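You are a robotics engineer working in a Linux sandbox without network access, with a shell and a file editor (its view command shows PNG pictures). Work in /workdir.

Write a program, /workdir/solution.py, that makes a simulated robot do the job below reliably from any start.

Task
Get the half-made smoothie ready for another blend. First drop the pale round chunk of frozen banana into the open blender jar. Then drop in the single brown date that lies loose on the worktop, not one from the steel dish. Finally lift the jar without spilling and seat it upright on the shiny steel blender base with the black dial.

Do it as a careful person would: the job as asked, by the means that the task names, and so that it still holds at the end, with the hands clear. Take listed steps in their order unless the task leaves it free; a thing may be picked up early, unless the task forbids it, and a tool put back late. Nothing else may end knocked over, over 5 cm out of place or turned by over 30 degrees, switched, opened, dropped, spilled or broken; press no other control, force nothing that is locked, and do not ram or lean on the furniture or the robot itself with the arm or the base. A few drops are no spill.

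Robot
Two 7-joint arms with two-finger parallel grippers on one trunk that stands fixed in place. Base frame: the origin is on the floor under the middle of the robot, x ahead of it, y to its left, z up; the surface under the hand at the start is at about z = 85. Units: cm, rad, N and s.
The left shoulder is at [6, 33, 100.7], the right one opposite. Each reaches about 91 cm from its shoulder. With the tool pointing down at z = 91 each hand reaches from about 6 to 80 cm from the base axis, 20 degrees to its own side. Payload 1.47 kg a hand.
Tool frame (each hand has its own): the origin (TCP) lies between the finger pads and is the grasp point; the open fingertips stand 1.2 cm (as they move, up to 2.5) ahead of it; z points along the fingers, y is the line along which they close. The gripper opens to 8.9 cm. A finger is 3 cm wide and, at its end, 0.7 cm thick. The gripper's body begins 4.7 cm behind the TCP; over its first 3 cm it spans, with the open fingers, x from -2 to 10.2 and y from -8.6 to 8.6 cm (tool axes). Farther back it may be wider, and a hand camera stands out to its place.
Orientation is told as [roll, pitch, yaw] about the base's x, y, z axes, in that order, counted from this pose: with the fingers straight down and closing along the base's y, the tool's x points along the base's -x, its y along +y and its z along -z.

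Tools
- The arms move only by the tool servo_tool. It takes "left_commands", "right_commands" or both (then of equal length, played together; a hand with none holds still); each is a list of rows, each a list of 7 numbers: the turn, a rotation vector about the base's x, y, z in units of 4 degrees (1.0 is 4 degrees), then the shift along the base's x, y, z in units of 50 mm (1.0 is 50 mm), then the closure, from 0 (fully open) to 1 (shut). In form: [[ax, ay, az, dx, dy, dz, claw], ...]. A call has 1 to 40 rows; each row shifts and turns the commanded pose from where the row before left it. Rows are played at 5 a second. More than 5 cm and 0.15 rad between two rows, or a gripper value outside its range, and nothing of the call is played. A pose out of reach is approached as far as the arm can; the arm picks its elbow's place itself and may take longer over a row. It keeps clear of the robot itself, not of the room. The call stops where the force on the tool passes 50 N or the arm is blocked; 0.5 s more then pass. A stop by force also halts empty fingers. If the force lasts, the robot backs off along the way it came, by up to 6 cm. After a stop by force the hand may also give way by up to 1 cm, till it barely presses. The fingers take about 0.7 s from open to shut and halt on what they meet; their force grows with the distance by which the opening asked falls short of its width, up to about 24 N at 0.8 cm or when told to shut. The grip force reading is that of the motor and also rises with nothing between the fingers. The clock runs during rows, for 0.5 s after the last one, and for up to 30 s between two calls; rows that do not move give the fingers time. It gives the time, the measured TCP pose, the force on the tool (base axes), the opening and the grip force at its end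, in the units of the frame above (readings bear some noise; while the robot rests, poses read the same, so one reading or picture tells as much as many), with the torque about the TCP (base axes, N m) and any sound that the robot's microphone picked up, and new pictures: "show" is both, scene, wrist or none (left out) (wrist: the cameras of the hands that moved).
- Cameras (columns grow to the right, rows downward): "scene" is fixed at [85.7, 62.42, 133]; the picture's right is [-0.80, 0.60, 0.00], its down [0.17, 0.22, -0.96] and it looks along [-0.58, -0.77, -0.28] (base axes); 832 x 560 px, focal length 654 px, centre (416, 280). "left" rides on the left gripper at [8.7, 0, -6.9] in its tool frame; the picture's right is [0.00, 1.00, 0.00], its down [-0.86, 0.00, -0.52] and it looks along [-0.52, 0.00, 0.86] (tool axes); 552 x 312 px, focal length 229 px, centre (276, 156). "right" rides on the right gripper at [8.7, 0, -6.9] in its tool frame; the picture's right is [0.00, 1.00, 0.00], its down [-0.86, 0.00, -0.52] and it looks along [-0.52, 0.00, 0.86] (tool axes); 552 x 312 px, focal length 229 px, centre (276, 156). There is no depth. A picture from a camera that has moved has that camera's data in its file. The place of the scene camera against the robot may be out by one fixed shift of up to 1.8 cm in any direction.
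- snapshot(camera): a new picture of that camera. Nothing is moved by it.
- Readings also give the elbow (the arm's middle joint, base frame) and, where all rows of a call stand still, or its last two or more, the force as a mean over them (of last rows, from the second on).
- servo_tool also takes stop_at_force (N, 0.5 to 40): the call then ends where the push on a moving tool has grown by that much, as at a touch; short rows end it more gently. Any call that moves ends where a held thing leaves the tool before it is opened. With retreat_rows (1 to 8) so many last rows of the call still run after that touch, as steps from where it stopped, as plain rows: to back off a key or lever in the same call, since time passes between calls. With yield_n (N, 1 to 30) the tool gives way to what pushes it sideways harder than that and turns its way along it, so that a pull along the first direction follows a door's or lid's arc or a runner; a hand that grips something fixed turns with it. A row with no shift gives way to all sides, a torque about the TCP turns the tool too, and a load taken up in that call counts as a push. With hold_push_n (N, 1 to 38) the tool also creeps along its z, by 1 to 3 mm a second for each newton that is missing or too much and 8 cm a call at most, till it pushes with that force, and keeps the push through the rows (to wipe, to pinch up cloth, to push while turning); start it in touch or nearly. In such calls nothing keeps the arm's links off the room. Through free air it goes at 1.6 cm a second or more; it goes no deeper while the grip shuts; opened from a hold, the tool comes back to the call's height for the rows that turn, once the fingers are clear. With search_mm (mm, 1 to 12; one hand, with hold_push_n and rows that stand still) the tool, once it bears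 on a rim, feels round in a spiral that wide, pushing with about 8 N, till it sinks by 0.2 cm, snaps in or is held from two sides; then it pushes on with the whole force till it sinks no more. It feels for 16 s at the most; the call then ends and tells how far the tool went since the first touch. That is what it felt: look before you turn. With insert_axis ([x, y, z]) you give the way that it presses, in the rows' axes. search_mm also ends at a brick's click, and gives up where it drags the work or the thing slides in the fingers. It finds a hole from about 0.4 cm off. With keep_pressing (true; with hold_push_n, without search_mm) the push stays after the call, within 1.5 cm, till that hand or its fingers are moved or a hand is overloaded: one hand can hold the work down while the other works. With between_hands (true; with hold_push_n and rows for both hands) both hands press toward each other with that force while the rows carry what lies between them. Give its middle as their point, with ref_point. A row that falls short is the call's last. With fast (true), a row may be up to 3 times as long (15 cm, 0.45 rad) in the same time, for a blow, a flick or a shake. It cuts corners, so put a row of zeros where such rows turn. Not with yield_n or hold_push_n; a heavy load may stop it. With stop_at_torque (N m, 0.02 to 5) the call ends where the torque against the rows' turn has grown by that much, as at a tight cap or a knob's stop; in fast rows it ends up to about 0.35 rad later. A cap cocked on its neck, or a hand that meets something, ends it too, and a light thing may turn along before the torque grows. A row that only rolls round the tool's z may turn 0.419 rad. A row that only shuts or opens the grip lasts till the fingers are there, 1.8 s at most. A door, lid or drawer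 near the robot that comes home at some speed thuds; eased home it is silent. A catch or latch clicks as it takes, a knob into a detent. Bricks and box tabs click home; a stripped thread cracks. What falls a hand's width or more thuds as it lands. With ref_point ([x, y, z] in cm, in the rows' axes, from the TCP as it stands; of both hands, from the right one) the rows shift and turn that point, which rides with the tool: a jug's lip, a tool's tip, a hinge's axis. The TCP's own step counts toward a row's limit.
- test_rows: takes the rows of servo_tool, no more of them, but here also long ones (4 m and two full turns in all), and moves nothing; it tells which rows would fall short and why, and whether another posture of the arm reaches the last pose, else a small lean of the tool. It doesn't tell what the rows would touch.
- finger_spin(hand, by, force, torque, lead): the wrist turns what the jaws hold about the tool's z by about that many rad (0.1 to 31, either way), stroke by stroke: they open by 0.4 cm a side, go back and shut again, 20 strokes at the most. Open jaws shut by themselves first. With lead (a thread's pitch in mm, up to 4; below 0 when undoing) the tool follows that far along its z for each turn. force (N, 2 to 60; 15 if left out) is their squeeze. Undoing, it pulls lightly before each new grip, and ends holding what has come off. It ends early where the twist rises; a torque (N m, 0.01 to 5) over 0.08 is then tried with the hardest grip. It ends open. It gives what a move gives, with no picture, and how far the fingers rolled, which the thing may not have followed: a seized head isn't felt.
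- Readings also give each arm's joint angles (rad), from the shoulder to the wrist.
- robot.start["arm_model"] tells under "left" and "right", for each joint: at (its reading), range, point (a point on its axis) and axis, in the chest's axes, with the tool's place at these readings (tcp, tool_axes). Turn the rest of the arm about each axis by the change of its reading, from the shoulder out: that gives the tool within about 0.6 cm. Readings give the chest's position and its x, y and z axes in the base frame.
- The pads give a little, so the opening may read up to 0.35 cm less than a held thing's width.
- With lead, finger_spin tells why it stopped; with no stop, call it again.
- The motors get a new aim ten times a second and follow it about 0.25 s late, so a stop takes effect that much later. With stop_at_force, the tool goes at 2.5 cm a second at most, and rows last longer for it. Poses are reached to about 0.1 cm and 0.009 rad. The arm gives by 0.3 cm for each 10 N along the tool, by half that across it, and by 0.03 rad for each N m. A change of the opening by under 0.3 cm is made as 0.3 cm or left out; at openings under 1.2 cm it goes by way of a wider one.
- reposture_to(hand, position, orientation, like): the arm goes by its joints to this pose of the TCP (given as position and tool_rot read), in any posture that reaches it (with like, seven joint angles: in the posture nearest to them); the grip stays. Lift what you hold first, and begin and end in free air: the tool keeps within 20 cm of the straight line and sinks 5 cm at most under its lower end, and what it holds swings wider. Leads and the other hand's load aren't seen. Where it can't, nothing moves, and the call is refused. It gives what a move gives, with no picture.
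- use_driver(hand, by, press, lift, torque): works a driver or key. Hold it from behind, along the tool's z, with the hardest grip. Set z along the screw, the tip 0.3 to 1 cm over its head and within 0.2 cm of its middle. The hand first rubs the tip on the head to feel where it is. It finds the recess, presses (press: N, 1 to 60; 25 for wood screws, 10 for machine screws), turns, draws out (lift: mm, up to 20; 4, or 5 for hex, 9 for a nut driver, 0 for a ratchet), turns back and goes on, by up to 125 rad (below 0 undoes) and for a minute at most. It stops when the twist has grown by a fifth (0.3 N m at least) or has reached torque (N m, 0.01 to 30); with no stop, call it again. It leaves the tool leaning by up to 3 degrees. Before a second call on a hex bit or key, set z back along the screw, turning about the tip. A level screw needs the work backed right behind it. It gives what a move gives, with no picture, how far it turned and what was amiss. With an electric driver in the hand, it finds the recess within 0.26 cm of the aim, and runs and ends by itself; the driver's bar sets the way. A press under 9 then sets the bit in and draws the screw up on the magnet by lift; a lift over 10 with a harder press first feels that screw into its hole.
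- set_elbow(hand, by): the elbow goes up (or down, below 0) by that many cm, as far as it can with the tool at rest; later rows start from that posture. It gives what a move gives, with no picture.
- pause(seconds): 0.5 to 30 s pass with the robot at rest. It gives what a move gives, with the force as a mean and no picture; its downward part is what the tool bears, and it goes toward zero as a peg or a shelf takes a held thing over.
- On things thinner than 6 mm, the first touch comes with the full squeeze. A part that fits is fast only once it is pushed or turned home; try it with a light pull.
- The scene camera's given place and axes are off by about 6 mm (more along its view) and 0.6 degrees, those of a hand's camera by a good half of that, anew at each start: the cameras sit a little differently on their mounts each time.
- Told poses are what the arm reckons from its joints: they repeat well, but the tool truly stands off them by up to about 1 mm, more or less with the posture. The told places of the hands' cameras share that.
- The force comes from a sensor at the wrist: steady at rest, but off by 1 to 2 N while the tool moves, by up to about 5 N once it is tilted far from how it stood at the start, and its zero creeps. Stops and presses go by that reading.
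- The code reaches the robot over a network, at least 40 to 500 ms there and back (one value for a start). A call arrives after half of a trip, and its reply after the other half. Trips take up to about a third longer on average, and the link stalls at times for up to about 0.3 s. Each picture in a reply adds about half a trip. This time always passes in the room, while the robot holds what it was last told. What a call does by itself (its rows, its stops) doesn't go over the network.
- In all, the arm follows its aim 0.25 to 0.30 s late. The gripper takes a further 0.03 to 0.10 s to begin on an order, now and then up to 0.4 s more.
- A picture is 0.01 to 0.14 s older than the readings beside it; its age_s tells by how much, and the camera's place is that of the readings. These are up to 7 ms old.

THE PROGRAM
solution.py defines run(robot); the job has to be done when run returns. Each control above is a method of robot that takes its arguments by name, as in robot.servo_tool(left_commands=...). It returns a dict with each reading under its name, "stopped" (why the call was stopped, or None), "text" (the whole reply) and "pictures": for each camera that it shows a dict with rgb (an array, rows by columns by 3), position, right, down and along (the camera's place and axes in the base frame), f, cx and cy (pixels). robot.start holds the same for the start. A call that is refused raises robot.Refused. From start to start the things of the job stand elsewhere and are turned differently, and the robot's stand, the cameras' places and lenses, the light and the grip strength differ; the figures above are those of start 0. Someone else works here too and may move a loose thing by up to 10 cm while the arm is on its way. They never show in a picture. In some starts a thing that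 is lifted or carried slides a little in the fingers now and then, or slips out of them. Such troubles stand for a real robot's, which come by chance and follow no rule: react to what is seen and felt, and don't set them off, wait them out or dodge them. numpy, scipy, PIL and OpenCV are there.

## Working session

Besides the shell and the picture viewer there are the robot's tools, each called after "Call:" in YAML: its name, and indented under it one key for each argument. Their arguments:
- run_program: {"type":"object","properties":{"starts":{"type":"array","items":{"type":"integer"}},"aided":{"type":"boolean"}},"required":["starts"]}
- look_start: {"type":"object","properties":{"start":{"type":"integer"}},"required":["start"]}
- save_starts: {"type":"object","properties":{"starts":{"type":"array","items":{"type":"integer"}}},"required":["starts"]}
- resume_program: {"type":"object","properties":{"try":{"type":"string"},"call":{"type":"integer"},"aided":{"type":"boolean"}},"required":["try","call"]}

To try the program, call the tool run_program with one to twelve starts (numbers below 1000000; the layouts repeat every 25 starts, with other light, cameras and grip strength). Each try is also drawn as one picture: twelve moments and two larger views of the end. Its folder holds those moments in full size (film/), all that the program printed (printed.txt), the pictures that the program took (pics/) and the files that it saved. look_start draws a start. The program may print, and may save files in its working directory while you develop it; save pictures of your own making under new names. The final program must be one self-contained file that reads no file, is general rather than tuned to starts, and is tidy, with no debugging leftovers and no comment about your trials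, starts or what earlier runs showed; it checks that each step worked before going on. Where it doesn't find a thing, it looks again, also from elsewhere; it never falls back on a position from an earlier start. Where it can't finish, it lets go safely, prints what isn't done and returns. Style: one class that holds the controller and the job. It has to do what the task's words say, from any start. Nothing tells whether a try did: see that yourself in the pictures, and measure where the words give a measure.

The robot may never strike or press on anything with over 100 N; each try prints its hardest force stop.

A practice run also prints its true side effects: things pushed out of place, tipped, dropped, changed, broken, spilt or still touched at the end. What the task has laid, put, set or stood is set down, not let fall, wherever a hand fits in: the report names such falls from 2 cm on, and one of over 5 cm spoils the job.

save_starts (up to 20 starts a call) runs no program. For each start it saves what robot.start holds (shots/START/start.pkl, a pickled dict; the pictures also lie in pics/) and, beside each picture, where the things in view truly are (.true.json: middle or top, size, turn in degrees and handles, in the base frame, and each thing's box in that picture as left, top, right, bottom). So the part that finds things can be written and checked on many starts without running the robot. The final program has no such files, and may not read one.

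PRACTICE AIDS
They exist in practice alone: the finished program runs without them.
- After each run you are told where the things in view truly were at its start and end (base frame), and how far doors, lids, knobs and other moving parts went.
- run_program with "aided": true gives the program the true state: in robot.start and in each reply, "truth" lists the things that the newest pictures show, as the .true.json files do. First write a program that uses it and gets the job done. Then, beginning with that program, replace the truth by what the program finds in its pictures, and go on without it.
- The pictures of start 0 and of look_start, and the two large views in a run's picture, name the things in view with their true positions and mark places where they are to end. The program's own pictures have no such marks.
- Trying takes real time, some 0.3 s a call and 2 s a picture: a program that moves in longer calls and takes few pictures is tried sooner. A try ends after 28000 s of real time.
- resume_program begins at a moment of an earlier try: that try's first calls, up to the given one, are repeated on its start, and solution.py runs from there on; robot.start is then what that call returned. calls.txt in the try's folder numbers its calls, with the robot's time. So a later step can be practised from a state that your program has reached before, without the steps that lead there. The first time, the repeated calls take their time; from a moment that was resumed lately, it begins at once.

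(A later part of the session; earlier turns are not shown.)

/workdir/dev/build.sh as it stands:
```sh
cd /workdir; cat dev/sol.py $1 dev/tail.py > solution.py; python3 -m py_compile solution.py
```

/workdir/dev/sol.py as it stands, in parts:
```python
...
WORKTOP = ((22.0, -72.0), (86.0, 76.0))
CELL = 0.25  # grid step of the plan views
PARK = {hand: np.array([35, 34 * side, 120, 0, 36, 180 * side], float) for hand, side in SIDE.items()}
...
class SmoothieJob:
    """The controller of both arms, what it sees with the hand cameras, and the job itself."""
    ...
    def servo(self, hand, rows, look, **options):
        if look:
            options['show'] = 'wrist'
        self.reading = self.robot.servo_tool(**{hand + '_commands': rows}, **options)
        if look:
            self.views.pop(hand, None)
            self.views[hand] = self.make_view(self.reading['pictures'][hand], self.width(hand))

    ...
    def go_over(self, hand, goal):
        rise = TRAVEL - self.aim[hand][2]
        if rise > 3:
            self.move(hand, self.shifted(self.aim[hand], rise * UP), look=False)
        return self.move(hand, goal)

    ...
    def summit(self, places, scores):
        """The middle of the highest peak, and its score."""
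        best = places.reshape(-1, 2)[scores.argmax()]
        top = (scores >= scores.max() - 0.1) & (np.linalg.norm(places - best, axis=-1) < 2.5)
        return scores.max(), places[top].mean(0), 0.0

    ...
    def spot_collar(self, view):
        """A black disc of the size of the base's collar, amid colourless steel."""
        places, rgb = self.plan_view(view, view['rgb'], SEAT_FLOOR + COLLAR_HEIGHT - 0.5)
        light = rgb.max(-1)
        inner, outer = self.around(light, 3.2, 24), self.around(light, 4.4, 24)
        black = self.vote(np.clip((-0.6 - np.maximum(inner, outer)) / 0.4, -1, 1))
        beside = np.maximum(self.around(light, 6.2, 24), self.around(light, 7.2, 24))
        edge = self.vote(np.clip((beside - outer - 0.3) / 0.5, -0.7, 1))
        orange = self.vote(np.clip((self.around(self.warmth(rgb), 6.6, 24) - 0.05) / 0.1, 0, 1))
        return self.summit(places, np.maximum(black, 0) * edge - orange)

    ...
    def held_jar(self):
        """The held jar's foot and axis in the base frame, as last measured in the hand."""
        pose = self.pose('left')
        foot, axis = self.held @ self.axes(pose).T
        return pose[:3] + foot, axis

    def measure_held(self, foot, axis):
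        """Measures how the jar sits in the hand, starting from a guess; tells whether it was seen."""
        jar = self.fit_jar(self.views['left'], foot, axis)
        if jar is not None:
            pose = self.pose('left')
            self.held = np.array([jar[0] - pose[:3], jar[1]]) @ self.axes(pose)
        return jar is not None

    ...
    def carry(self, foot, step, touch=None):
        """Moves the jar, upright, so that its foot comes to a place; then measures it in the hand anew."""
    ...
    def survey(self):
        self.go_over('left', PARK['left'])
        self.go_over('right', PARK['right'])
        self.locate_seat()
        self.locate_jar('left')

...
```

```bash
cd /workdir; cut -c1-210 runs/012_start2/log.txt
```

```text
 [6.0] #0 l [ 35.02  34.   120.    -0.11  35.87 179.98] F [0.1, 0.0, -0.5] w 8.89 0.1   
 [12.1] #1 r [ 35.   -34.   119.85  -0.29  35.87 179.79] F [-0.3, -0.2, 0.2] w 8.89 0.1   
 > locate_seat ()
  > find (blender base,left)
   < spot_collar (0.49,[ 28.66 -25.39],0.00) 
   < spot_collar (0.56,[28.2  26.05],0.00) 
   [13.8] #2 l [ 24.41  27.18 113.97  -0.11  31.11 162.72] F [0.5, -0.1, -0.4] w 8.89 0.2   
   < spot_collar (0.53,[22.3  20.45],0.00) 
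   [15.2] #3 l [ 19.18  22.93 114.02  -0.23  31.11 142.61] F [0.6, 0.3, -0.6] w 8.89 0.1   
   < spot_collar (0.00,[ 22.99 -71.01],0.00) 
   [17.7] #4 l [ 42.1    4.95 120.92  -0.11  44.92 179.79] F [0.4, 0.2, -0.4] w 8.89 0.1   
   < spot_collar (0.96,[33.31  3.6 ],0.00) 
   [20.1] #5 l [ 30.62   6.45 113.94   0.11  31.28 132.81] F [0.4, 0.0, -0.6] w 8.89 0.1   
   < spot_collar (0.72,[25.95  2.85],0.00) 
   [21.3] #6 l [ 23.79   6.17 113.97   0.    31.11 123.59] F [0.5, -0.1, -0.6] w 8.89 0.1   
   < spot_collar (0.08,[56.5   6.75],0.00) 
   [23.8] #7 l [ 35.06  34.08 121.05  -0.11  35.92 180.09] F [0.3, -0.4, -0.6] w 8.89 0.0   
   < spot_collar (0.54,[28.62 25.71],0.00) 
   [25.6] #8 l [ 24.83  26.91 114.03   0.06  31.   162.2 ] F [0.3, 0.0, -0.5] w 8.89 0.0   
   < spot_collar (0.63,[23.06 20.25],0.00) 
   [27.0] #9 l [ 19.89  22.61 114.07  -0.4   31.11 143.3 ] F [0.1, 0.1, -0.2] w 8.89 0.0   
   < spot_collar (0.00,[ 22.99 -71.01],0.00) 
   [29.1] #10 l [ 35.06  34.02 120.02   0.11  35.7  180.21] F [0.2, 0.1, -0.8] w 8.89 0.1   
   [30.0] #11 r [  35.01  -33.98  120.9    -0.17   35.87 -180.09] F [0.3, 0.1, 0.3] w 8.89 0.0   
   < spot_collar (0.50,[ 28.47 -25.18],0.00) 
   [32.4] #12 l [ 52.07  15.97 120.98   0.29  31.   180.32] F [0.4, 0.1, -0.4] w 8.89 0.0   
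   < spot_collar (0.72,[73.53  6.58],0.00) 
   [34.5] #13 l [ 69.93   7.97 113.98   0.11  31.   158.71] F [0.9, 0.1, -0.9] w 8.89 0.1   
   < spot_collar (1.00,[73.65  6.85],0.00) 
  < find [73.65  6.85  0.  ] 
  [35.9] #14 l [ 69.73   6.82 114.37   0.11  30.88 180.21] F [0.8, -0.2, -0.3] w 8.89 0.0   
  < spot_collar (1.00,[73.73  6.69],0.00) 
  < fit_seat [73.74  6.74 96.84] (112)
 < locate_seat None [73.74  6.74 97.4 ]
 > find (jar,left)
  < spot_rim (0.16,[73.5  28.89],0.00) 
  < spot_rim (0.74,[44.21 -2.85],0.00) 
  [38.7] #15 l [ 41.3   -0.11 114.04   0.    31.   136.71] F [0.5, -0.5, -0.2] w 8.89 0.1   
  < spot_rim (1.05,[44.14 -3.72],0.00) 
 < find [44.14 -3.72  0.  ] 
 > drop_in (banana)
  > find (banana)
   < spot_food (0.99,[58.61 31.25],76.15) 
   [41.6] #16 l [ 54.68  31.44 114.     0.23  30.83 178.42] F [0.6, 0.1, -0.6] w 8.89 0.0   
   < spot_food (1.00,[59.15 31.65],135.00) 
  < find [ 59.15  31.65 135.  ] 
  > pick_up (left,banana,[ 59.15  31.65 135.  ])
   < spot_rim (0.17,[48.34 49.03],0.00) 
   < in_reach True 
   < plan_grasp [ 59.15  31.65  88.05   0.   -15.    -1.45] 
   [48.5] #17 l [ 53.24  31.57 109.87   0.   -15.01  -1.38] F [0.9, -0.3, -0.8] w 6.0 0.1   
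   < spot_rim (0.26,[42.27 27.1 ],0.00) 
   < spot_food (1.00,[59.34 32.09],-138.55) 
   [54.1] #18 l [ 56.41  32.02  98.63   0.11 -15.01  -1.49] F [0.4, 0.0, -0.7] w 6.0 0.0   
   < spot_rim (0.05,[81.17 25.39],0.00) 
   < spot_food (1.00,[59.25 32.1 ],-147.76) 
   [57.6] #19 l [ 58.03  31.9   92.28   0.   -15.13  -1.38] F [0.5, -0.1, -0.2] w 6.0 0.0   
   < spot_rim (-0.01,[67.43 30.87],0.00) 
   < spot_food (1.00,[59.03 32.16],-160.32) 
   [60.3] # l [ 58.94  31.99  87.9    0.   -15.13  -1.38] F [0.4, 0.0, -0.8] w 6.0 0.1   
   [62.3] # l [ 58.94  31.99  87.91   0.   -15.13  -1.38] F [0.2, 0.2, -0.7] w 3.08 28.0   
   [64.5] #20 l [ 53.14  32.13 109.84   0.06 -15.01  -1.49] F [0.6, -0.1, -0.7] w 3.04 28.2  B[53.4, 32.1, 108.3] t4 y102.0  
  < pick_up True 
  > release_in_jar (left)
   [69.8] #21 l [ 42.8   -2.63 112.84   0.11  31.23 135.96] F [0.4, -0.1, -0.4] w 3.04 27.6  B[43.5, -3.3, 111.6] t46 y-128.0  
   < spot_rim (1.00,[44.29 -3.79],0.00) 
   [74.1] #22 l [ 43.62  -3.26 104.3    0.11  31.11 135.96] F [0.3, 0.2, -1.0] w 3.0 27.7  B[44.4, -3.9, 103.1] t43 y-128.0  
   < spot_rim (0.85,[43.97 -3.72],0.00) 
   [76.5] # l [ 43.62  -3.27 104.35   0.11  31.11 136.48] F [0.3, 0.1, -0.5] w 5.21 0.1  B[42.6, -5.6, 88.6] t174 y-102.0  
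   [77.7] # l [ 42.62  -2.55 112.82   0.11  31.23 136.02] F [0.2, -0.4, -0.4] w 5.21 0.1   
   [79.8] # l [ 42.57  -2.56 112.87   0.11  31.23 136.02] F [0.4, -0.1, -0.4] w 0.0 17.0   
  < release_in_jar True 
  [81.8] #23 l [ 42.57  -2.56 112.87   0.11  31.23 136.02] F [0.3, 0.0, -0.6] w 6.0 0.1   
 < drop_in None 
 > drop_in (date)
  > find (date)
   < spot_food (0.00,[24.81  6.17],89.98) 
   < spot_food (0.99,[ 56.62 -34.08],-157.18) 
   [84.6] #24 l [ 35.04  33.84 119.86   0.    36.1  180.21] F [0.6, 0.0, -0.8] w 6.0 0.0   
   [87.0] #25 r [  52.62  -34.03  113.99    0.23   31.17 -181.29] F [0.1, 0.0, -0.1] w 8.89 0.1   
   < spot_food (1.00,[ 56.41 -34.23],-156.36) 
  < find [  56.41  -34.23 -156.36] 
  > pick_up (right,date,[  56.41  -34.23 -156.36])
   < spot_rim (0.15,[ 50.25 -19.12],0.00) 
   < in_reach True 
   < plan_grasp [  56.41  -34.23   87.75    0.      0.   -161.39] 
   [89.5] #26 r [  56.38  -34.21  110.04    0.29    0.11 -161.52] F [0.2, 0.0, -0.1] w 6.0 0.1   
   < spot_rim (0.23,[ 70.12 -31.25],0.00) 
   < spot_food (1.00,[ 56.65 -34.14],-161.85) 
   [95.7] #27 r [  56.62  -34.14   98.62    0.     -0.23 -161.52] F [0.4, 0.0, -0.1] w 6.0 0.0   
   < spot_rim (-0.01,[ 68.12 -26.05],0.00) 
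   < spot_food (1.00,[ 56.54 -34.29],-158.32) 
   [99.2] #28 r [  56.55  -34.31   92.1     0.     -0.23 -161.52] F [0.3, -0.1, -0.5] w 6.0 0.0   
   < spot_rim (-0.10,[ 48.25 -23.99],0.00) 
   < spot_food (1.00,[ 56.39 -34.38],-156.47) 
   [101.8] # r [  56.44  -34.42   87.6     0.     -0.23 -161.52] F [0.2, 0.1, -0.1] w 6.0 0.0   
   [103.8] # r [  56.44  -34.41   87.6     0.     -0.23 -161.52] F [0.1, 0.2, -0.3] w 1.86 27.8   
   [106.0] #29 r [  56.37  -34.37  109.89    0.11    0.   -161.4 ] F [-0.3, -0.2, -0.2] w 1.86 28.4  D[56.5, -34.4, 108.1] t0 y-72.0  
  < pick_up True 
  > release_in_jar (right)
   [108.5] #30 r [  42.37   -5.01  112.78   -0.11   31.   -142.38] F [0.2, -0.2, -0.1] w 1.86 28.0  D[43.2, -4.4, 111.3] t31 y-53.0  
   < spot_rim (1.01,[44.25 -3.59],0.00) 
   [112.8] #31 r [  43.38   -4.21  104.34    0.     31.   -142.32] F [0.3, 0.0, -0.2] w 1.86 28.2  D[44.2, -3.6, 102.9] t31 y-53.0  
   < spot_rim (0.85,[44.25 -3.75],0.00) 
   [114.8] # r [  43.39   -4.23  104.36    0.     31.   -142.32] F [0.1, 0.0, -0.1] w 3.99 0.0  B[42.3, -5.6, 88.5] t171 y-93.0 D[46.7, -1.3, 89.3] t120 y-45.0  
   [116.0] # r [  42.61   -5.04  112.95    0.     31.11 -142.67] F [0.1, 0.0, -0.5] w 3.99 0.0   
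   [118.0] # r [  42.63   -5.03  112.83    0.     31.11 -142.67] F [0.1, -0.3, -0.5] w 0.0 21.5   
  < release_in_jar True 
  [120.3] #32 r [  42.63   -5.02  112.83    0.     31.11 -142.67] F [0.1, -0.3, -0.5] w 6.0 0.0   
 < drop_in None 
 > seat_jar ()
  > locate_seat ()
   [122.7] #33 r [  34.88  -34.06  119.9    -0.34   35.87 -180.44] F [0.2, -0.3, 0.0] w 6.0 0.1   
   [126.5] #34 l [ 69.77   6.46 114.33  -0.11  31.11 180.21] F [0.5, -0.1, -0.3] w 6.0 0.0   
   < spot_collar (1.00,[73.74  6.73],0.00) 
   < fit_seat [73.72  6.77 96.88] (111)
  < locate_seat None [73.72  6.77 97.4 ]
  > pinch_jar ()
   [129.9] #35 l [ 37.4    4.03 112.81  10.6   29.51 185.48] F [0.9, 0.0, -0.3] w 4.41 0.1   
   < spot_rim (0.98,[44.21 -3.71],0.00) 
   [133.3] #36 l [ 40.67   3.23 107.22  10.6   29.51 185.48] F [0.4, 0.3, -0.8] w 4.41 0.0   
   < fit_jar ([44.34 -3.96 84.39],[-0.01 -0.    1.  ]) (90,92,76)
   [136.7] #37 l [ 43.94   2.01 101.6   10.6   29.51 185.48] F [0.8, 0.4, -0.7] w 4.41 0.0   
   < fit_jar ([44.29 -3.96 84.45],[-0.   -0.01  1.  ]) (53,71,58)
   [138.9] #38 l [ 43.95   2.04 101.63  10.31  29.51 185.31] F [0.1, 1.9, 0.1] w 0.68 28.2  J[44.3, -4.2, 94.4] t0 y-18.0  
   < fit_jar ([44.3  -4.4  84.46],[-0.   -0.01  1.  ]) (34,57,46)
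   < measure_held True foot [44.3  -4.4  85.01] tilt [ 0.05 -0.3 ] rim_t [ 0.52  6.81 -0.36] ax_t [ 28.04   9.52 -49.05]
  < pinch_jar True 
  > bring_jar_over_seat ()
   [140.3] #39 l [ 43.92   2.11 104.56  10.43  29.51 185.42] F [1.2, 0.4, -7.9] w 0.72 27.5  J[44.3, -4.1, 97.3] t0 y-18.0  
   < measure_held True foot [44.13 -4.67 87.75] tilt [0.67 0.29] rim_t [ 0.46  6.93 -0.14] ax_t [ 28.62   9.04 -48.81]
   [142.8] #40 l [ 43.7    2.05 119.79  10.2   30.19 185.08] F [0.7, 0.5, -7.7] w 0.72 27.7  J[44.1, -4.1, 112.6] t1 y-18.0  
   < measure_held True foot [ 44.31  -4.16 103.24] tilt [-0.99 -0.83] rim_t [ 0.54  6.76 -0.45] ax_t [ 27.69   9.89 -49.18]
   [146.8] #41 l [ 73.44  13.14 118.89  11.4   29.51 185.48] F [0.4, -0.8, -7.3] w 0.72 27.8  J[73.8, 6.8, 111.8] t0 y-18.0  
   < measure_held True foot [ 73.8    6.59 102.39] tilt [-0.17  0.2 ] rim_t [ 0.52  6.79 -0.38] ax_t [ 27.89   9.96 -49.05]
  < bring_jar_over_seat True 
  > set_jar_in_seat ()
   [148.1] #42 l [ 73.47  13.38 115.93  10.89  28.99 185.53] F [0.8, 0.2, -7.3] w 0.72 28.4  J[73.7, 7.1, 108.7] t0 y-18.0  
   < measure_held True foot [73.58  6.67 99.28] tilt [0.92 0.25] rim_t [ 0.51  6.9  -0.25] ax_t [ 28.38   9.52 -48.85]
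   [149.4] #43 l [ 73.24  13.33 116.03  10.89  30.02 185.42] F [0.4, 0.1, -8.1] w 0.72 27.8  J[73.6, 7.1, 108.8] t1 y-18.0  
   < measure_held True foot [73.49  6.61 99.35] tilt [ 0.42 -0.01] rim_t [ 0.5   6.99 -0.21] ax_t [ 28.83   9.68 -48.56]
   [151.1] #44 l [ 73.34  13.47 116.07  10.71  30.19 185.42] F [0.4, -0.1, -7.9] w 0.72 27.8  J[73.7, 7.2, 108.9] t1 y-18.0  
   < measure_held True foot [73.79  6.92 99.46] tilt [-0.3  -0.19] rim_t [ 0.52  6.89 -0.31] ax_t [ 28.34   9.7  -48.84]
   [152.1] #45 l [ 73.37  13.42 116.02  11.12  30.14 185.59] F [0.5, 0.0, -7.4] w 0.72 28.4  J[73.8, 7.1, 108.9] t1 y-18.0  
   < measure_held True foot [73.82  6.79 99.44] tilt [-0.36  0.14] rim_t [ 0.5   6.87 -0.31] ax_t [ 28.27   9.72 -48.88]
   > lower (96.70)
    [155.4] #46 l [ 73.31  13.48 113.96  11.17  30.02 185.59] F [1.6, 0.3, -5.0] w 0.72 28.1  J[73.7, 7.2, 106.8] t1 y-18.0 stopped in row 13  
    < measure_held True foot [73.77  6.9  97.44] tilt [-0.51  0.11] rim_t [ 0.5   6.84 -0.39] ax_t [ 28.04   9.81 -48.99]
   < lower True 
  < set_jar_in_seat True 
  [157.6] # l [ 73.32  13.45 113.97  11.17  30.02 185.59] F [0.7, 0.1, -0.7] w 4.37 0.1  J[73.8, 7.2, 106.8] t0 y-17.0  
  [159.4] #47 l [ 68.24  14.8  122.5   11.17  30.02 185.59] F [0.4, 0.3, -0.8] w 4.37 0.1   
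  < fit_jar ([73.78  6.94 96.8 ],[-0.   -0.01  1.  ]) (90,96,78)
 < seat_jar None 
 > clear_hands ()
  [162.3] #48 l [ 35.01  33.98 120.03   0.    36.1  179.79] F [0.4, 0.0, -0.4] w 4.37 0.0   
 < clear_hands None 
```

View /workdir/runs/012_start2/film.png

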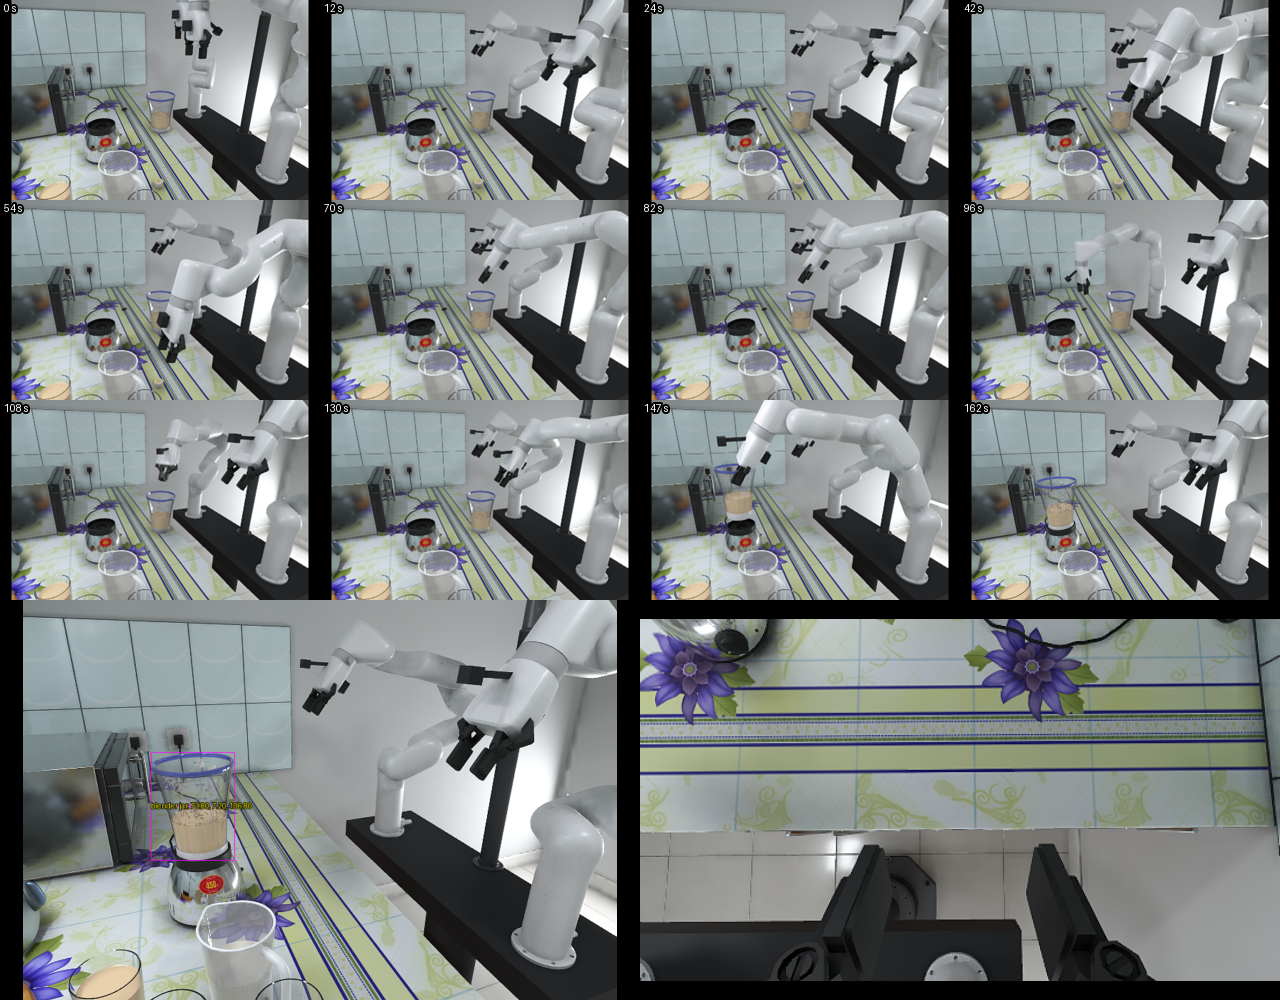

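```bash
cd /workdir/dev; python3 - <<'E'
s=open('sol.py').read()
s=s.replace('''        return self.summit(places, np.maximum(black, 0) * edge - orange)''','''        return self.summit(places, (np.maximum(black, 0) * edge - orange) * (places[..., 0] > BACK_HALF))''')
s=s.replace('''CELL = 0.25''','''BACK_HALF = 48.0  # the appliances stand beyond this x
CELL = 0.25''')
s=s.replace('''        self.go_over('left', PARK['left'])
        self.go_over('right', PARK['right'])
''','''        self.go_over('left', PARK['left'])
        self.go_over('right', PARK['right'])
''')
open('sol.py','w').write(s)
E
cat > x1.py <<'E'

def _exp(self):
    for k in range(4):
        self.carry(self.seat + [0.2*(k%2), 0, 2.0], step=1)
        for i in range(4):
            self.servo('left', [[0]*6+[1]], True)
            self.measure_held(*self.held_jar())
    return _orig(self)
_orig = SmoothieJob.set_jar_in_seat
SmoothieJob.set_jar_in_seat = _exp
SmoothieJob.drop_in = lambda self, name: None
E
sh build.sh dev/x1.py
```

```text
(no output)
```

Call:
run_program:
  starts: [2,16]
  aided: true

```text
start 2: the program ran to its end; ended at 321 s after 203 calls; force stops 0; side effects: none; picture: runs/013_start2/film.png
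truly, at the start (base frame, cm): frozen banana chunk middle [59.2, 31.8, 86.2], turned 103.0 degrees; blender jar middle [44.3, -3.7, 94.4], turned -18.0 degrees; pitted date middle [56.5, -34.4, 85.8], turned -70.0 degrees; blender seat top [73.8, 6.9, 97.4], turned -90.0 degrees
truly, at the end (base frame, cm): frozen banana chunk middle [59.2, 31.8, 86.2], turned 103.0 degrees; blender jar middle [73.9, 6.9, 106.8], turned -25.0 degrees; pitted date middle [56.5, -34.4, 85.8], turned -70.0 degrees
truly, parts that move: blender drive coupling turns from 0 (shut) to 360 (open) degrees: 0 at the start, 0 to 0 on the way, -0 at the end; blender speed dial turns from 0 (shut) to 100 (open) degrees: 0 at the start, 0 to 0 on the way, 0 at the end; food processor dial turns from 0 (shut) to 60 (open) degrees: 0 at the start, 0 to 0 on the way, 0 at the end
Done: the banana and the date are in the jar, and the jar is seated on its base.
t 320.7 {'find': '2/2', 'pick_up': '0/0', 'release_in_jar': '0/0', 'pinch_jar': '2/5', 'bring_jar_over_seat': '2/2', 'lower': '24/24', 'measure_held': '145/145'}

start 16: the program ran to its end; ended at 150 s after 106 calls; force stops 0; side effects: none; picture: runs/013_start16/film.png
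truly, at the start (base frame, cm): frozen banana chunk middle [47.5, 21.6, 86.2], turned 156.0 degrees; blender jar middle [43.3, 2.5, 94.4], turned 83.0 degrees; pitted date middle [41.6, -41.0, 85.8], turned 49.0 degrees; blender seat top [68.8, 6.9, 97.4], turned -90.0 degrees
truly, at the end (base frame, cm): frozen banana chunk middle [47.5, 21.6, 86.2], turned 156.0 degrees; blender jar middle [68.9, 6.8, 106.8], turned 80.0 degrees; pitted date middle [41.6, -41.0, 85.8], turned 49.0 degrees; plastic milk jug middle [66.1, 35.5, 92.5], turned 120.0 degrees; tall glass middle [64.0, 48.0, 91.8], turned -90.0 degrees
truly, parts that move: blender drive coupling turns from 0 (shut) to 360 (open) degrees: 0 at the start, 0 to 0 on the way, -0 at the end; blender speed dial turns from 0 (shut) to 100 (open) degrees: 0 at the start, 0 to 0 on the way, 0 at the end; microwave door turns from 0 (shut) to 100 (open) degrees: 0 at the start, 0 to 0 on the way, 0 at the end; pulse button slides from 0 (shut) to 3 (open) mm: -0 at the start, -0 to -0 on the way, -0 at the end; food processor dial turns from 0 (shut) to 60 (open) degrees: 0 at the start, 0 to 0 on the way, 0 at the end
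Done: the banana and the date are in the jar, and the jar is seated on its base.
t 150.1 {'find': '2/2', 'pick_up': '0/0', 'release_in_jar': '0/0', 'pinch_jar': '1/1', 'bring_jar_over_seat': '1/1', 'lower': '12/12', 'measure_held': '78/78'}
```

```bash
cd /workdir; for d in runs/013_start2 runs/013_start16; do head -14 $d/log.txt | cut -c1-100; sed -n '/> set_jar_in_seat/,/< set_jar/p' $d/log.txt | grep -v "^ *[<>] lower"| paste - - | awk '{print}' | sed 's/ F \[[^]]*\]//; s/< measure_held True//; s/  */ /g' | cut -c1-230 | head -26; done
```

```text
 [6.0] #0 l [  35.05   34.01  119.98    0.11   35.98 -179.91] F [-0.5, 0.2, -0.3] w 8.89 0.1   
 [12.2] #1 r [ 34.99 -34.03 119.85   0.11  36.1  179.79] F [0.0, -0.1, -0.1] w 8.89 0.1   
 > locate_seat ()
  > find (blender base,left)
   < spot_collar (0.07,[63.75 -6.25],0.00) 
   < spot_collar (0.02,[61.5  15.25],0.00) 
   [14.7] #2 l [ 42.09   4.97 120.95   0.17  45.09 180.09] F [0.3, 0.4, 0.0] w 8.89 0.1   
   < spot_collar (0.47,[ 80.55 -16.3 ],0.00) 
   [17.0] #3 l [ 35.03  34.   120.95   0.17  36.1  180.21] F [0.4, 0.0, -0.4] w 8.89 0.0   
   < spot_collar (0.00,[ 22.99 -71.01],0.00) 
   [17.9] #4 r [  34.99  -34.02  120.88    0.11   36.1  -180.09] F [0.3, -0.1, -0.1] w 8.89 0.0   
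   < spot_collar (0.09,[63.99 -6.2 ],0.00) 
   [20.1] #5 l [ 52.02  15.89 120.96   0.17  30.88 180.32] F [-0.1, -0.2, -0.3] w 8.89 0.0   
   < spot_collar (0.72,[73.31  6.59],0.00) 
 > set_jar_in_seat ()	 [54.2] #17 l [ 73.51 13.28 116.14 12.03 26.41 185.99] w 0.68 27.4 J[73.7, 6.7, 108.5] t1 y-20.0 
 foot [73.92 7.25 99.64] tilt [-1.02 -0.37] rim_t [ 0.19 6.4 -0.48] ax_t [ 24.34 11.16 -50.65]	 [55.2] #18 l [ 73.54 13.32 116.11 12.03 26.3 185.99] w 0.68 28.5 J[73.8, 6.8, 108.5] t1 y-20.0 
 foot [73.79 7.04 99.48] tilt [-0.26 -0.22] rim_t [ 0.19 6.57 -0.29] ax_t [ 24.94 11.04 -50.39]	 [56.2] #19 l [ 73.54 13.32 116.11 12.03 26.3 185.99] w 0.68 28.1 
 foot [73.82 7.09 99.51] tilt [-0.4 -0.26] rim_t [ 0.19 6.54 -0.33] ax_t [ 24.81 11.08 -50.44]	 [57.2] #20 l [ 73.54 13.32 116.11 12.03 26.3 185.99] w 0.68 27.3 
 foot [73.81 7.09 99.49] tilt [-0.37 -0.28] rim_t [ 0.18 6.55 -0.32] ax_t [ 24.84 11.1 -50.42]	 [58.2] #21 l [ 73.54 13.31 116.11 12.03 26.3 185.99] w 0.68 27.8 
 foot [73.83 7.08 99.5 ] tilt [-0.44 -0.25] rim_t [ 0.18 6.54 -0.32] ax_t [ 24.78 11.07 -50.46]	 [59.3] #22 l [ 73.75 13.07 115.99 12.09 25.9 185.99] w 0.68 27.3 J[73.9, 6.5, 108.4] t2 y-20.0 
 foot [73.87 6.7 99.32] tilt [ 0.21 -0.04] rim_t [ 0.18 6.6 -0.24] ax_t [ 25.02 10.96 -50.37]	 [60.3] #23 l [ 73.74 13.06 115.98 12.09 25.9 185.99] w 0.68 28.0 
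 foot [73.95 6.79 99.37] tilt [-0.13 -0.1 ] rim_t [ 0.19 6.53 -0.32] ax_t [ 24.71 11.01 -50.51]	 [61.3] #24 l [ 73.74 13.06 115.98 12.09 25.9 185.99] w 0.68 27.9 
 foot [73.94 6.79 99.37] tilt [-0.11 -0.11] rim_t [ 0.19 6.53 -0.32] ax_t [ 24.72 11.02 -50.5 ]	 [62.3] #25 l [ 73.74 13.06 115.98 12.09 25.9 185.99] w 0.68 28.9 
 foot [73.94 6.79 99.37] tilt [-0.1 -0.12] rim_t [ 0.19 6.53 -0.32] ax_t [ 24.73 11.03 -50.49]	 [63.3] #26 l [ 73.74 13.06 115.98 12.09 25.9 185.99] w 0.68 27.9 
 foot [73.94 6.79 99.37] tilt [-0.11 -0.11] rim_t [ 0.19 6.53 -0.31] ax_t [ 24.72 11.02 -50.5 ]	 [64.4] #27 l [ 73.51 13.12 115.98 12.2 25.5 185.99] w 0.68 28.4 J[73.6, 6.5, 108.4] t2 y-20.0 
 foot [73.64 6.99 99.53] tilt [-0.03 -0.19] rim_t [ 0.21 6.45 -0.48] ax_t [ 24.43 11.23 -50.59]	 [65.4] #28 l [ 73.5 13.11 116.01 12.2 25.61 185.99] w 0.68 28.2 
 foot [73.58 6.74 99.44] tilt [0.31 0.1 ] rim_t [ 0.2 6.58 -0.33] ax_t [ 24.87 10.95 -50.44]	 [66.4] #29 l [ 73.5 13.11 116. 12.2 25.61 185.99] w 0.68 27.9 
 foot [73.59 6.79 99.46] tilt [ 0.25 -0. ] rim_t [ 0.21 6.56 -0.36] ax_t [ 24.8 11.05 -50.45]	 [67.4] #30 l [ 73.5 13.11 116. 12.2 25.61 185.99] w 0.68 27.3 
 foot [73.6 6.8 99.47] tilt [0.18 0.03] rim_t [ 0.21 6.55 -0.38] ax_t [ 24.74 11.01 -50.49]	 [68.4] #31 l [ 73.5 13.11 116. 12.2 25.61 185.99] w 0.68 28.0 
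 foot [73.59 6.79 99.47] tilt [0.22 0.02] rim_t [ 0.21 6.55 -0.37] ax_t [ 24.78 11.03 -50.47]	 [69.4] #32 l [ 73.73 13.04 115.93 11.97 25.78 185.99] w 0.68 28.2 J[73.9, 6.5, 108.3] t2 y-20.0 
 foot [73.84 6.83 99.39] tilt [ 0.12 -0.25] rim_t [ 0.21 6.54 -0.4 ] ax_t [ 24.82 11.07 -50.44]	 [70.4] #33 l [ 73.71 13.03 115.94 11.97 25.78 185.99] w 0.68 28.0 
 foot [73.87 6.78 99.4 ] tilt [ 0. -0.13] rim_t [ 0.21 6.53 -0.39] ax_t [ 24.72 10.95 -50.52]	 [71.3] #34 l [ 73.71 13.03 115.94 11.97 25.78 185.99] w 0.68 27.7 
 foot [73.86 6.79 99.39] tilt [ 0. -0.15] rim_t [ 0.2 6.52 -0.39] ax_t [ 24.72 10.97 -50.51]	 [72.3] #35 l [ 73.71 13.03 115.94 11.97 25.78 185.99] w 0.68 27.9 
 foot [73.86 6.79 99.4 ] tilt [ 0. -0.15] rim_t [ 0.21 6.53 -0.39] ax_t [ 24.72 10.97 -50.51]	 [73.3] #36 l [ 73.71 13.03 115.94 11.97 25.78 185.99] w 0.68 27.3 
 foot [73.86 6.79 99.4 ] tilt [ 0. -0.15] rim_t [ 0.21 6.53 -0.4 ] ax_t [ 24.72 10.97 -50.51]	 [74.5] #37 l [ 73.61 13.02 115.97 12.43 25.78 186.11] w 0.68 28.1 J[73.8, 6.5, 108.4] t2 y-20.0 
 foot [73.67 6.66 99.42] tilt [0.21 0.09] rim_t [ 0.17 6.57 -0.35] ax_t [ 24.93 11.14 -50.37]	 [75.6] #38 l [ 73.58 13.14 115.91 12.2 26.07 185.99] w 0.68 28.1 J[73.8, 6.6, 108.3] t2 y-20.0 
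 foot [73.82 6.95 99.38] tilt [-0.38 -0.19] rim_t [ 0.19 6.49 -0.4 ] ax_t [ 24.63 11.18 -50.51]	 [76.6] #39 l [ 73.59 13.03 115.91 12.32 25.61 186.11] w 0.68 27.9 J[73.7, 6.5, 108.3] t2 y-20.0 
 foot [73.71 6.73 99.36] tilt [0.16 0.04] rim_t [ 0.2 6.53 -0.34] ax_t [ 24.72 11.11 -50.48]	 [78.3] #40 l [ 73.54 13.02 115.67 12.72 25.9 186.34] w 0.68 27.7 J[73.7, 6.4, 108.1] t2 y-20.0 stopped in row 5 ( 
 foot [73.79 6.66 99.22] tilt [-0.26 0.53] rim_t [ 0.23 6.45 -0.42] ax_t [ 24.65 10.94 -50.55]	 [79.5] # l [ 73.6 13.05 115.74 12.43 25.78 186.22] w 0.68 27.6 J[73.8, 6.5, 108.2] t2 y-20.0 
 [81.0] #41 l [ 73.4 12.89 116. 11.97 25.61 185.99] w 0.68 27.9 J[73.6, 6.3, 108.4] t2 y-20.0 	 foot [73.38 6.44 99.32] tilt [0.71 0.02] rim_t [ 0.18 6.65 -0.23] ax_t [ 25.21 10.83 -50.3 ]
 [6.2] #0 l [  35.04   34.    120.07    0.11   36.04 -179.62] F [-0.2, -0.6, 0.1] w 8.87 0.0   
 [12.2] #1 r [ 34.91 -34.03 120.06  -0.11  36.1  179.79] F [0.1, -0.2, -0.4] w 8.87 0.0   
 > locate_seat ()
  > find (blender base,left)
   < spot_collar (0.16,[66.63  5.11],0.00) 
   < spot_collar (0.17,[66.95  8.08],0.00) 
   [15.3] #2 l [ 42.09   5.19 121.17   0.29  44.81 180.49] F [0.1, -0.7, 0.0] w 8.87 0.0   
   < spot_collar (0.64,[ 77.79 -16.75],0.00) 
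   [18.8] #3 l [ 68.95 -11.02 115.22  -0.29  33.52 151.32] F [-0.1, -0.3, 0.2] w 8.87 0.0   
   < spot_collar (0.33,[ 84.15 -21.1 ],0.00) 
   [22.9] #4 l [ 35.03  33.93 121.04   0.4   35.7  180.09] F [-0.2, -0.6, 0.4] w 8.87 0.1   
   < spot_collar (0.26,[66.89  8.12],0.00) 
   [23.8] #5 r [  34.93  -34.04  121.04    0.     36.15 -179.98] F [0.0, 0.2, -0.1] w 8.87 0.1   
   < spot_collar (0.23,[66.56  5.1 ],0.00) 
 > set_jar_in_seat ()	 [55.0] #18 l [ 68.91 12.57 115.94 12.78 27.39 186.28] w 0.68 21.9 J[69.0, 6.1, 108.5] t2 y81.0 
 foot [68.67 7.24 99.4 ] tilt [-0.23 0.49] rim_t [ 0.69 5.95 -1.51] ax_t [ 26.77 11.77 -49.27]	 [55.9] #19 l [ 68.94 12.54 115.89 12.78 27.39 186.28] w 0.68 21.6 J[69.0, 6.1, 108.4] t2 y81.0 
 foot [68.64 6.92 99.2 ] tilt [0.2 0.83] rim_t [ 0.68 6.09 -1.31] ax_t [ 27.18 11.44 -49.12]	 [56.8] #20 l [ 68.94 12.54 115.89 12.78 27.39 186.28] w 0.68 22.1 
 foot [68.68 6.99 99.24] tilt [-0. 0.75] rim_t [ 0.68 6.06 -1.36] ax_t [ 26.99 11.51 -49.21]	 [57.8] #21 l [ 68.94 12.54 115.89 12.78 27.39 186.28] w 0.68 22.1 
 foot [68.7 6.99 99.24] tilt [-0.07 0.75] rim_t [ 0.67 6.05 -1.36] ax_t [ 26.94 11.51 -49.24]	 [58.7] #22 l [ 68.94 12.54 115.89 12.78 27.39 186.28] w 0.68 22.4 
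 foot [68.7 6.99 99.24] tilt [-0.06 0.76] rim_t [ 0.67 6.05 -1.36] ax_t [ 26.95 11.5 -49.24]	 [60.4] #23 l [ 69. 12.56 116.19 11.92 27.39 185.88] w 0.68 22.1 J[69.1, 6.2, 108.6] t2 y81.0 
 foot [68.75 7.18 99.42] tilt [0.06 0.06] rim_t [ 0.68 6.07 -1.31] ax_t [ 26.98 11.45 -49.23]	 [61.3] #24 l [ 68.96 12.52 116.15 11.92 27.39 185.88] w 0.68 21.8 
 foot [68.72 7.14 99.38] tilt [0.07 0.04] rim_t [ 0.69 6.08 -1.3 ] ax_t [ 26.99 11.47 -49.22]	 [62.3] #25 l [ 68.96 12.52 116.14 11.92 27.39 185.88] w 0.68 21.8 
 foot [68.73 7.14 99.38] tilt [0.03 0.05] rim_t [ 0.68 6.07 -1.31] ax_t [ 26.96 11.46 -49.24]	 [63.2] #26 l [ 68.96 12.52 116.14 11.92 27.39 185.88] w 0.68 21.4 
 foot [68.73 7.14 99.38] tilt [0.02 0.05] rim_t [ 0.69 6.07 -1.31] ax_t [ 26.95 11.46 -49.24]	 [64.1] #27 l [ 68.97 12.52 116.14 11.92 27.39 185.88] w 0.68 22.1 
 foot [68.72 7.16 99.39] tilt [0.06 0.03] rim_t [ 0.68 6.06 -1.32] ax_t [ 26.99 11.48 -49.22]	 [65.0] #28 l [ 68.86 12.54 116.22 11.92 27.39 185.88] w 0.68 22.5 J[68.9, 6.2, 108.6] t2 y81.0 
 foot [68.55 7.09 99.39] tilt [0.26 0.12] rim_t [ 0.65 6.11 -1.25] ax_t [ 27.17 11.39 -49.14]	 [65.9] #29 l [ 68.87 12.53 116.21 11.92 27.39 185.88] w 0.68 21.6 
 foot [68.58 7.16 99.42] tilt [0.09 0.06] rim_t [ 0.65 6.05 -1.31] ax_t [ 27.02 11.45 -49.21]	 [66.9] #30 l [ 68.87 12.53 116.22 11.92 27.39 185.88] w 0.68 21.9 
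 foot [68.59 7.2 99.45] tilt [0.06 0. ] rim_t [ 0.65 6.04 -1.32] ax_t [ 26.98 11.51 -49.22]	 [67.8] #31 l [ 68.87 12.53 116.22 11.92 27.39 185.88] w 0.68 22.1 
 foot [68.59 7.18 99.44] tilt [0.07 0.03] rim_t [ 0.65 6.04 -1.31] ax_t [ 26.99 11.48 -49.22]	 [68.7] #32 l [ 68.87 12.54 116.22 11.92 27.39 185.88] w 0.68 21.8 
 foot [68.61 7.19 99.44] tilt [-0.01 0.04] rim_t [ 0.64 6.04 -1.32] ax_t [ 26.93 11.47 -49.26]	 [69.6] #33 l [ 69.04 12.69 116.13 11.92 27.39 185.88] w 0.68 21.8 J[69.1, 6.3, 108.6] t2 y81.0 
 foot [68.75 7.31 99.36] tilt [0.08 0.01] rim_t [ 0.65 6.08 -1.32] ax_t [ 27. 11.5 -49.21]	 [70.5] #34 l [ 69.04 12.69 116.13 11.92 27.39 185.88] w 0.68 21.5 
 foot [68.74 7.31 99.36] tilt [0.09 0.01] rim_t [ 0.64 6.09 -1.32] ax_t [ 27.01 11.5 -49.2 ]	 [71.5] #35 l [ 69.04 12.69 116.13 11.92 27.39 185.88] w 0.68 21.9 
 foot [68.75 7.32 99.36] tilt [0.06 0.01] rim_t [ 0.64 6.07 -1.32] ax_t [ 26.98 11.5 -49.22]	 [72.4] #36 l [ 69.04 12.69 116.13 11.92 27.39 185.88] w 0.68 21.8 
 foot [68.76 7.32 99.36] tilt [0.04 0.03] rim_t [ 0.64 6.07 -1.32] ax_t [ 26.97 11.48 -49.23]	 [73.3] #37 l [ 69.04 12.69 116.13 11.92 27.39 185.88] w 0.68 22.3 
 foot [68.76 7.31 99.36] tilt [0.02 0.01] rim_t [ 0.64 6.08 -1.33] ax_t [ 26.95 11.49 -49.24]	 [74.2] #38 l [ 68.9 12.6 116.17 11.92 27.39 185.88] w 0.68 21.6 J[69.0, 6.2, 108.6] t2 y81.0 
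 foot [68.79 7.35 99.48] tilt [-0.73 0.18] rim_t [ 0.63 5.91 -1.46] ax_t [ 26.31 11.32 -49.62]	 [75.2] #39 l [ 68.89 12.5 116.07 11.69 26.7 185.88] w 0.68 21.9 J[68.9, 6.1, 108.5] t2 y81.0 
 foot [68.43 7.08 99.27] tilt [0.83 0.02] rim_t [ 0.67 6.11 -1.28] ax_t [ 27.05 11.35 -49.22]	 [76.1] #40 l [ 68.71 12.59 116.16 11.69 27.39 185.82] w 0.68 22.2 J[68.8, 6.2, 108.6] t2 y81.0 
 foot [68.21 7.08 99.33] tilt [ 0.99 -0.07] rim_t [ 0.68 6.22 -1.22] ax_t [ 27.79 11.38 -48.8 ]	 [77.0] #41 l [ 68.83 12.8 116.26 11.92 28.19 185.94] w 0.68 22.2 J[69.0, 6.4, 108.7] t1 y81.0 
 foot [68.64 7.16 99.37] tilt [-0.01 0.27] rim_t [ 0.67 6.22 -1.15] ax_t [ 27.65 11.16 -48.93]	 [79.0] #42 l [ 68.84 12.81 115.71 12.32 28.59 186.11] w 0.68 22.1 J[69.1, 6.4, 108.2] t1 y81.0 stopped in row 6 ( 
 foot [68.82 7.37 98.99] tilt [-0.88 0.21] rim_t [ 0.66 6.09 -1.34] ax_t [ 27.23 11.53 -49.07]	 [79.9] # l [ 68.81 12.78 116.02 12.09 28.48 185.99] w 0.68 21.8 J[69.0, 6.4, 108.5] t1 y81.0 
```

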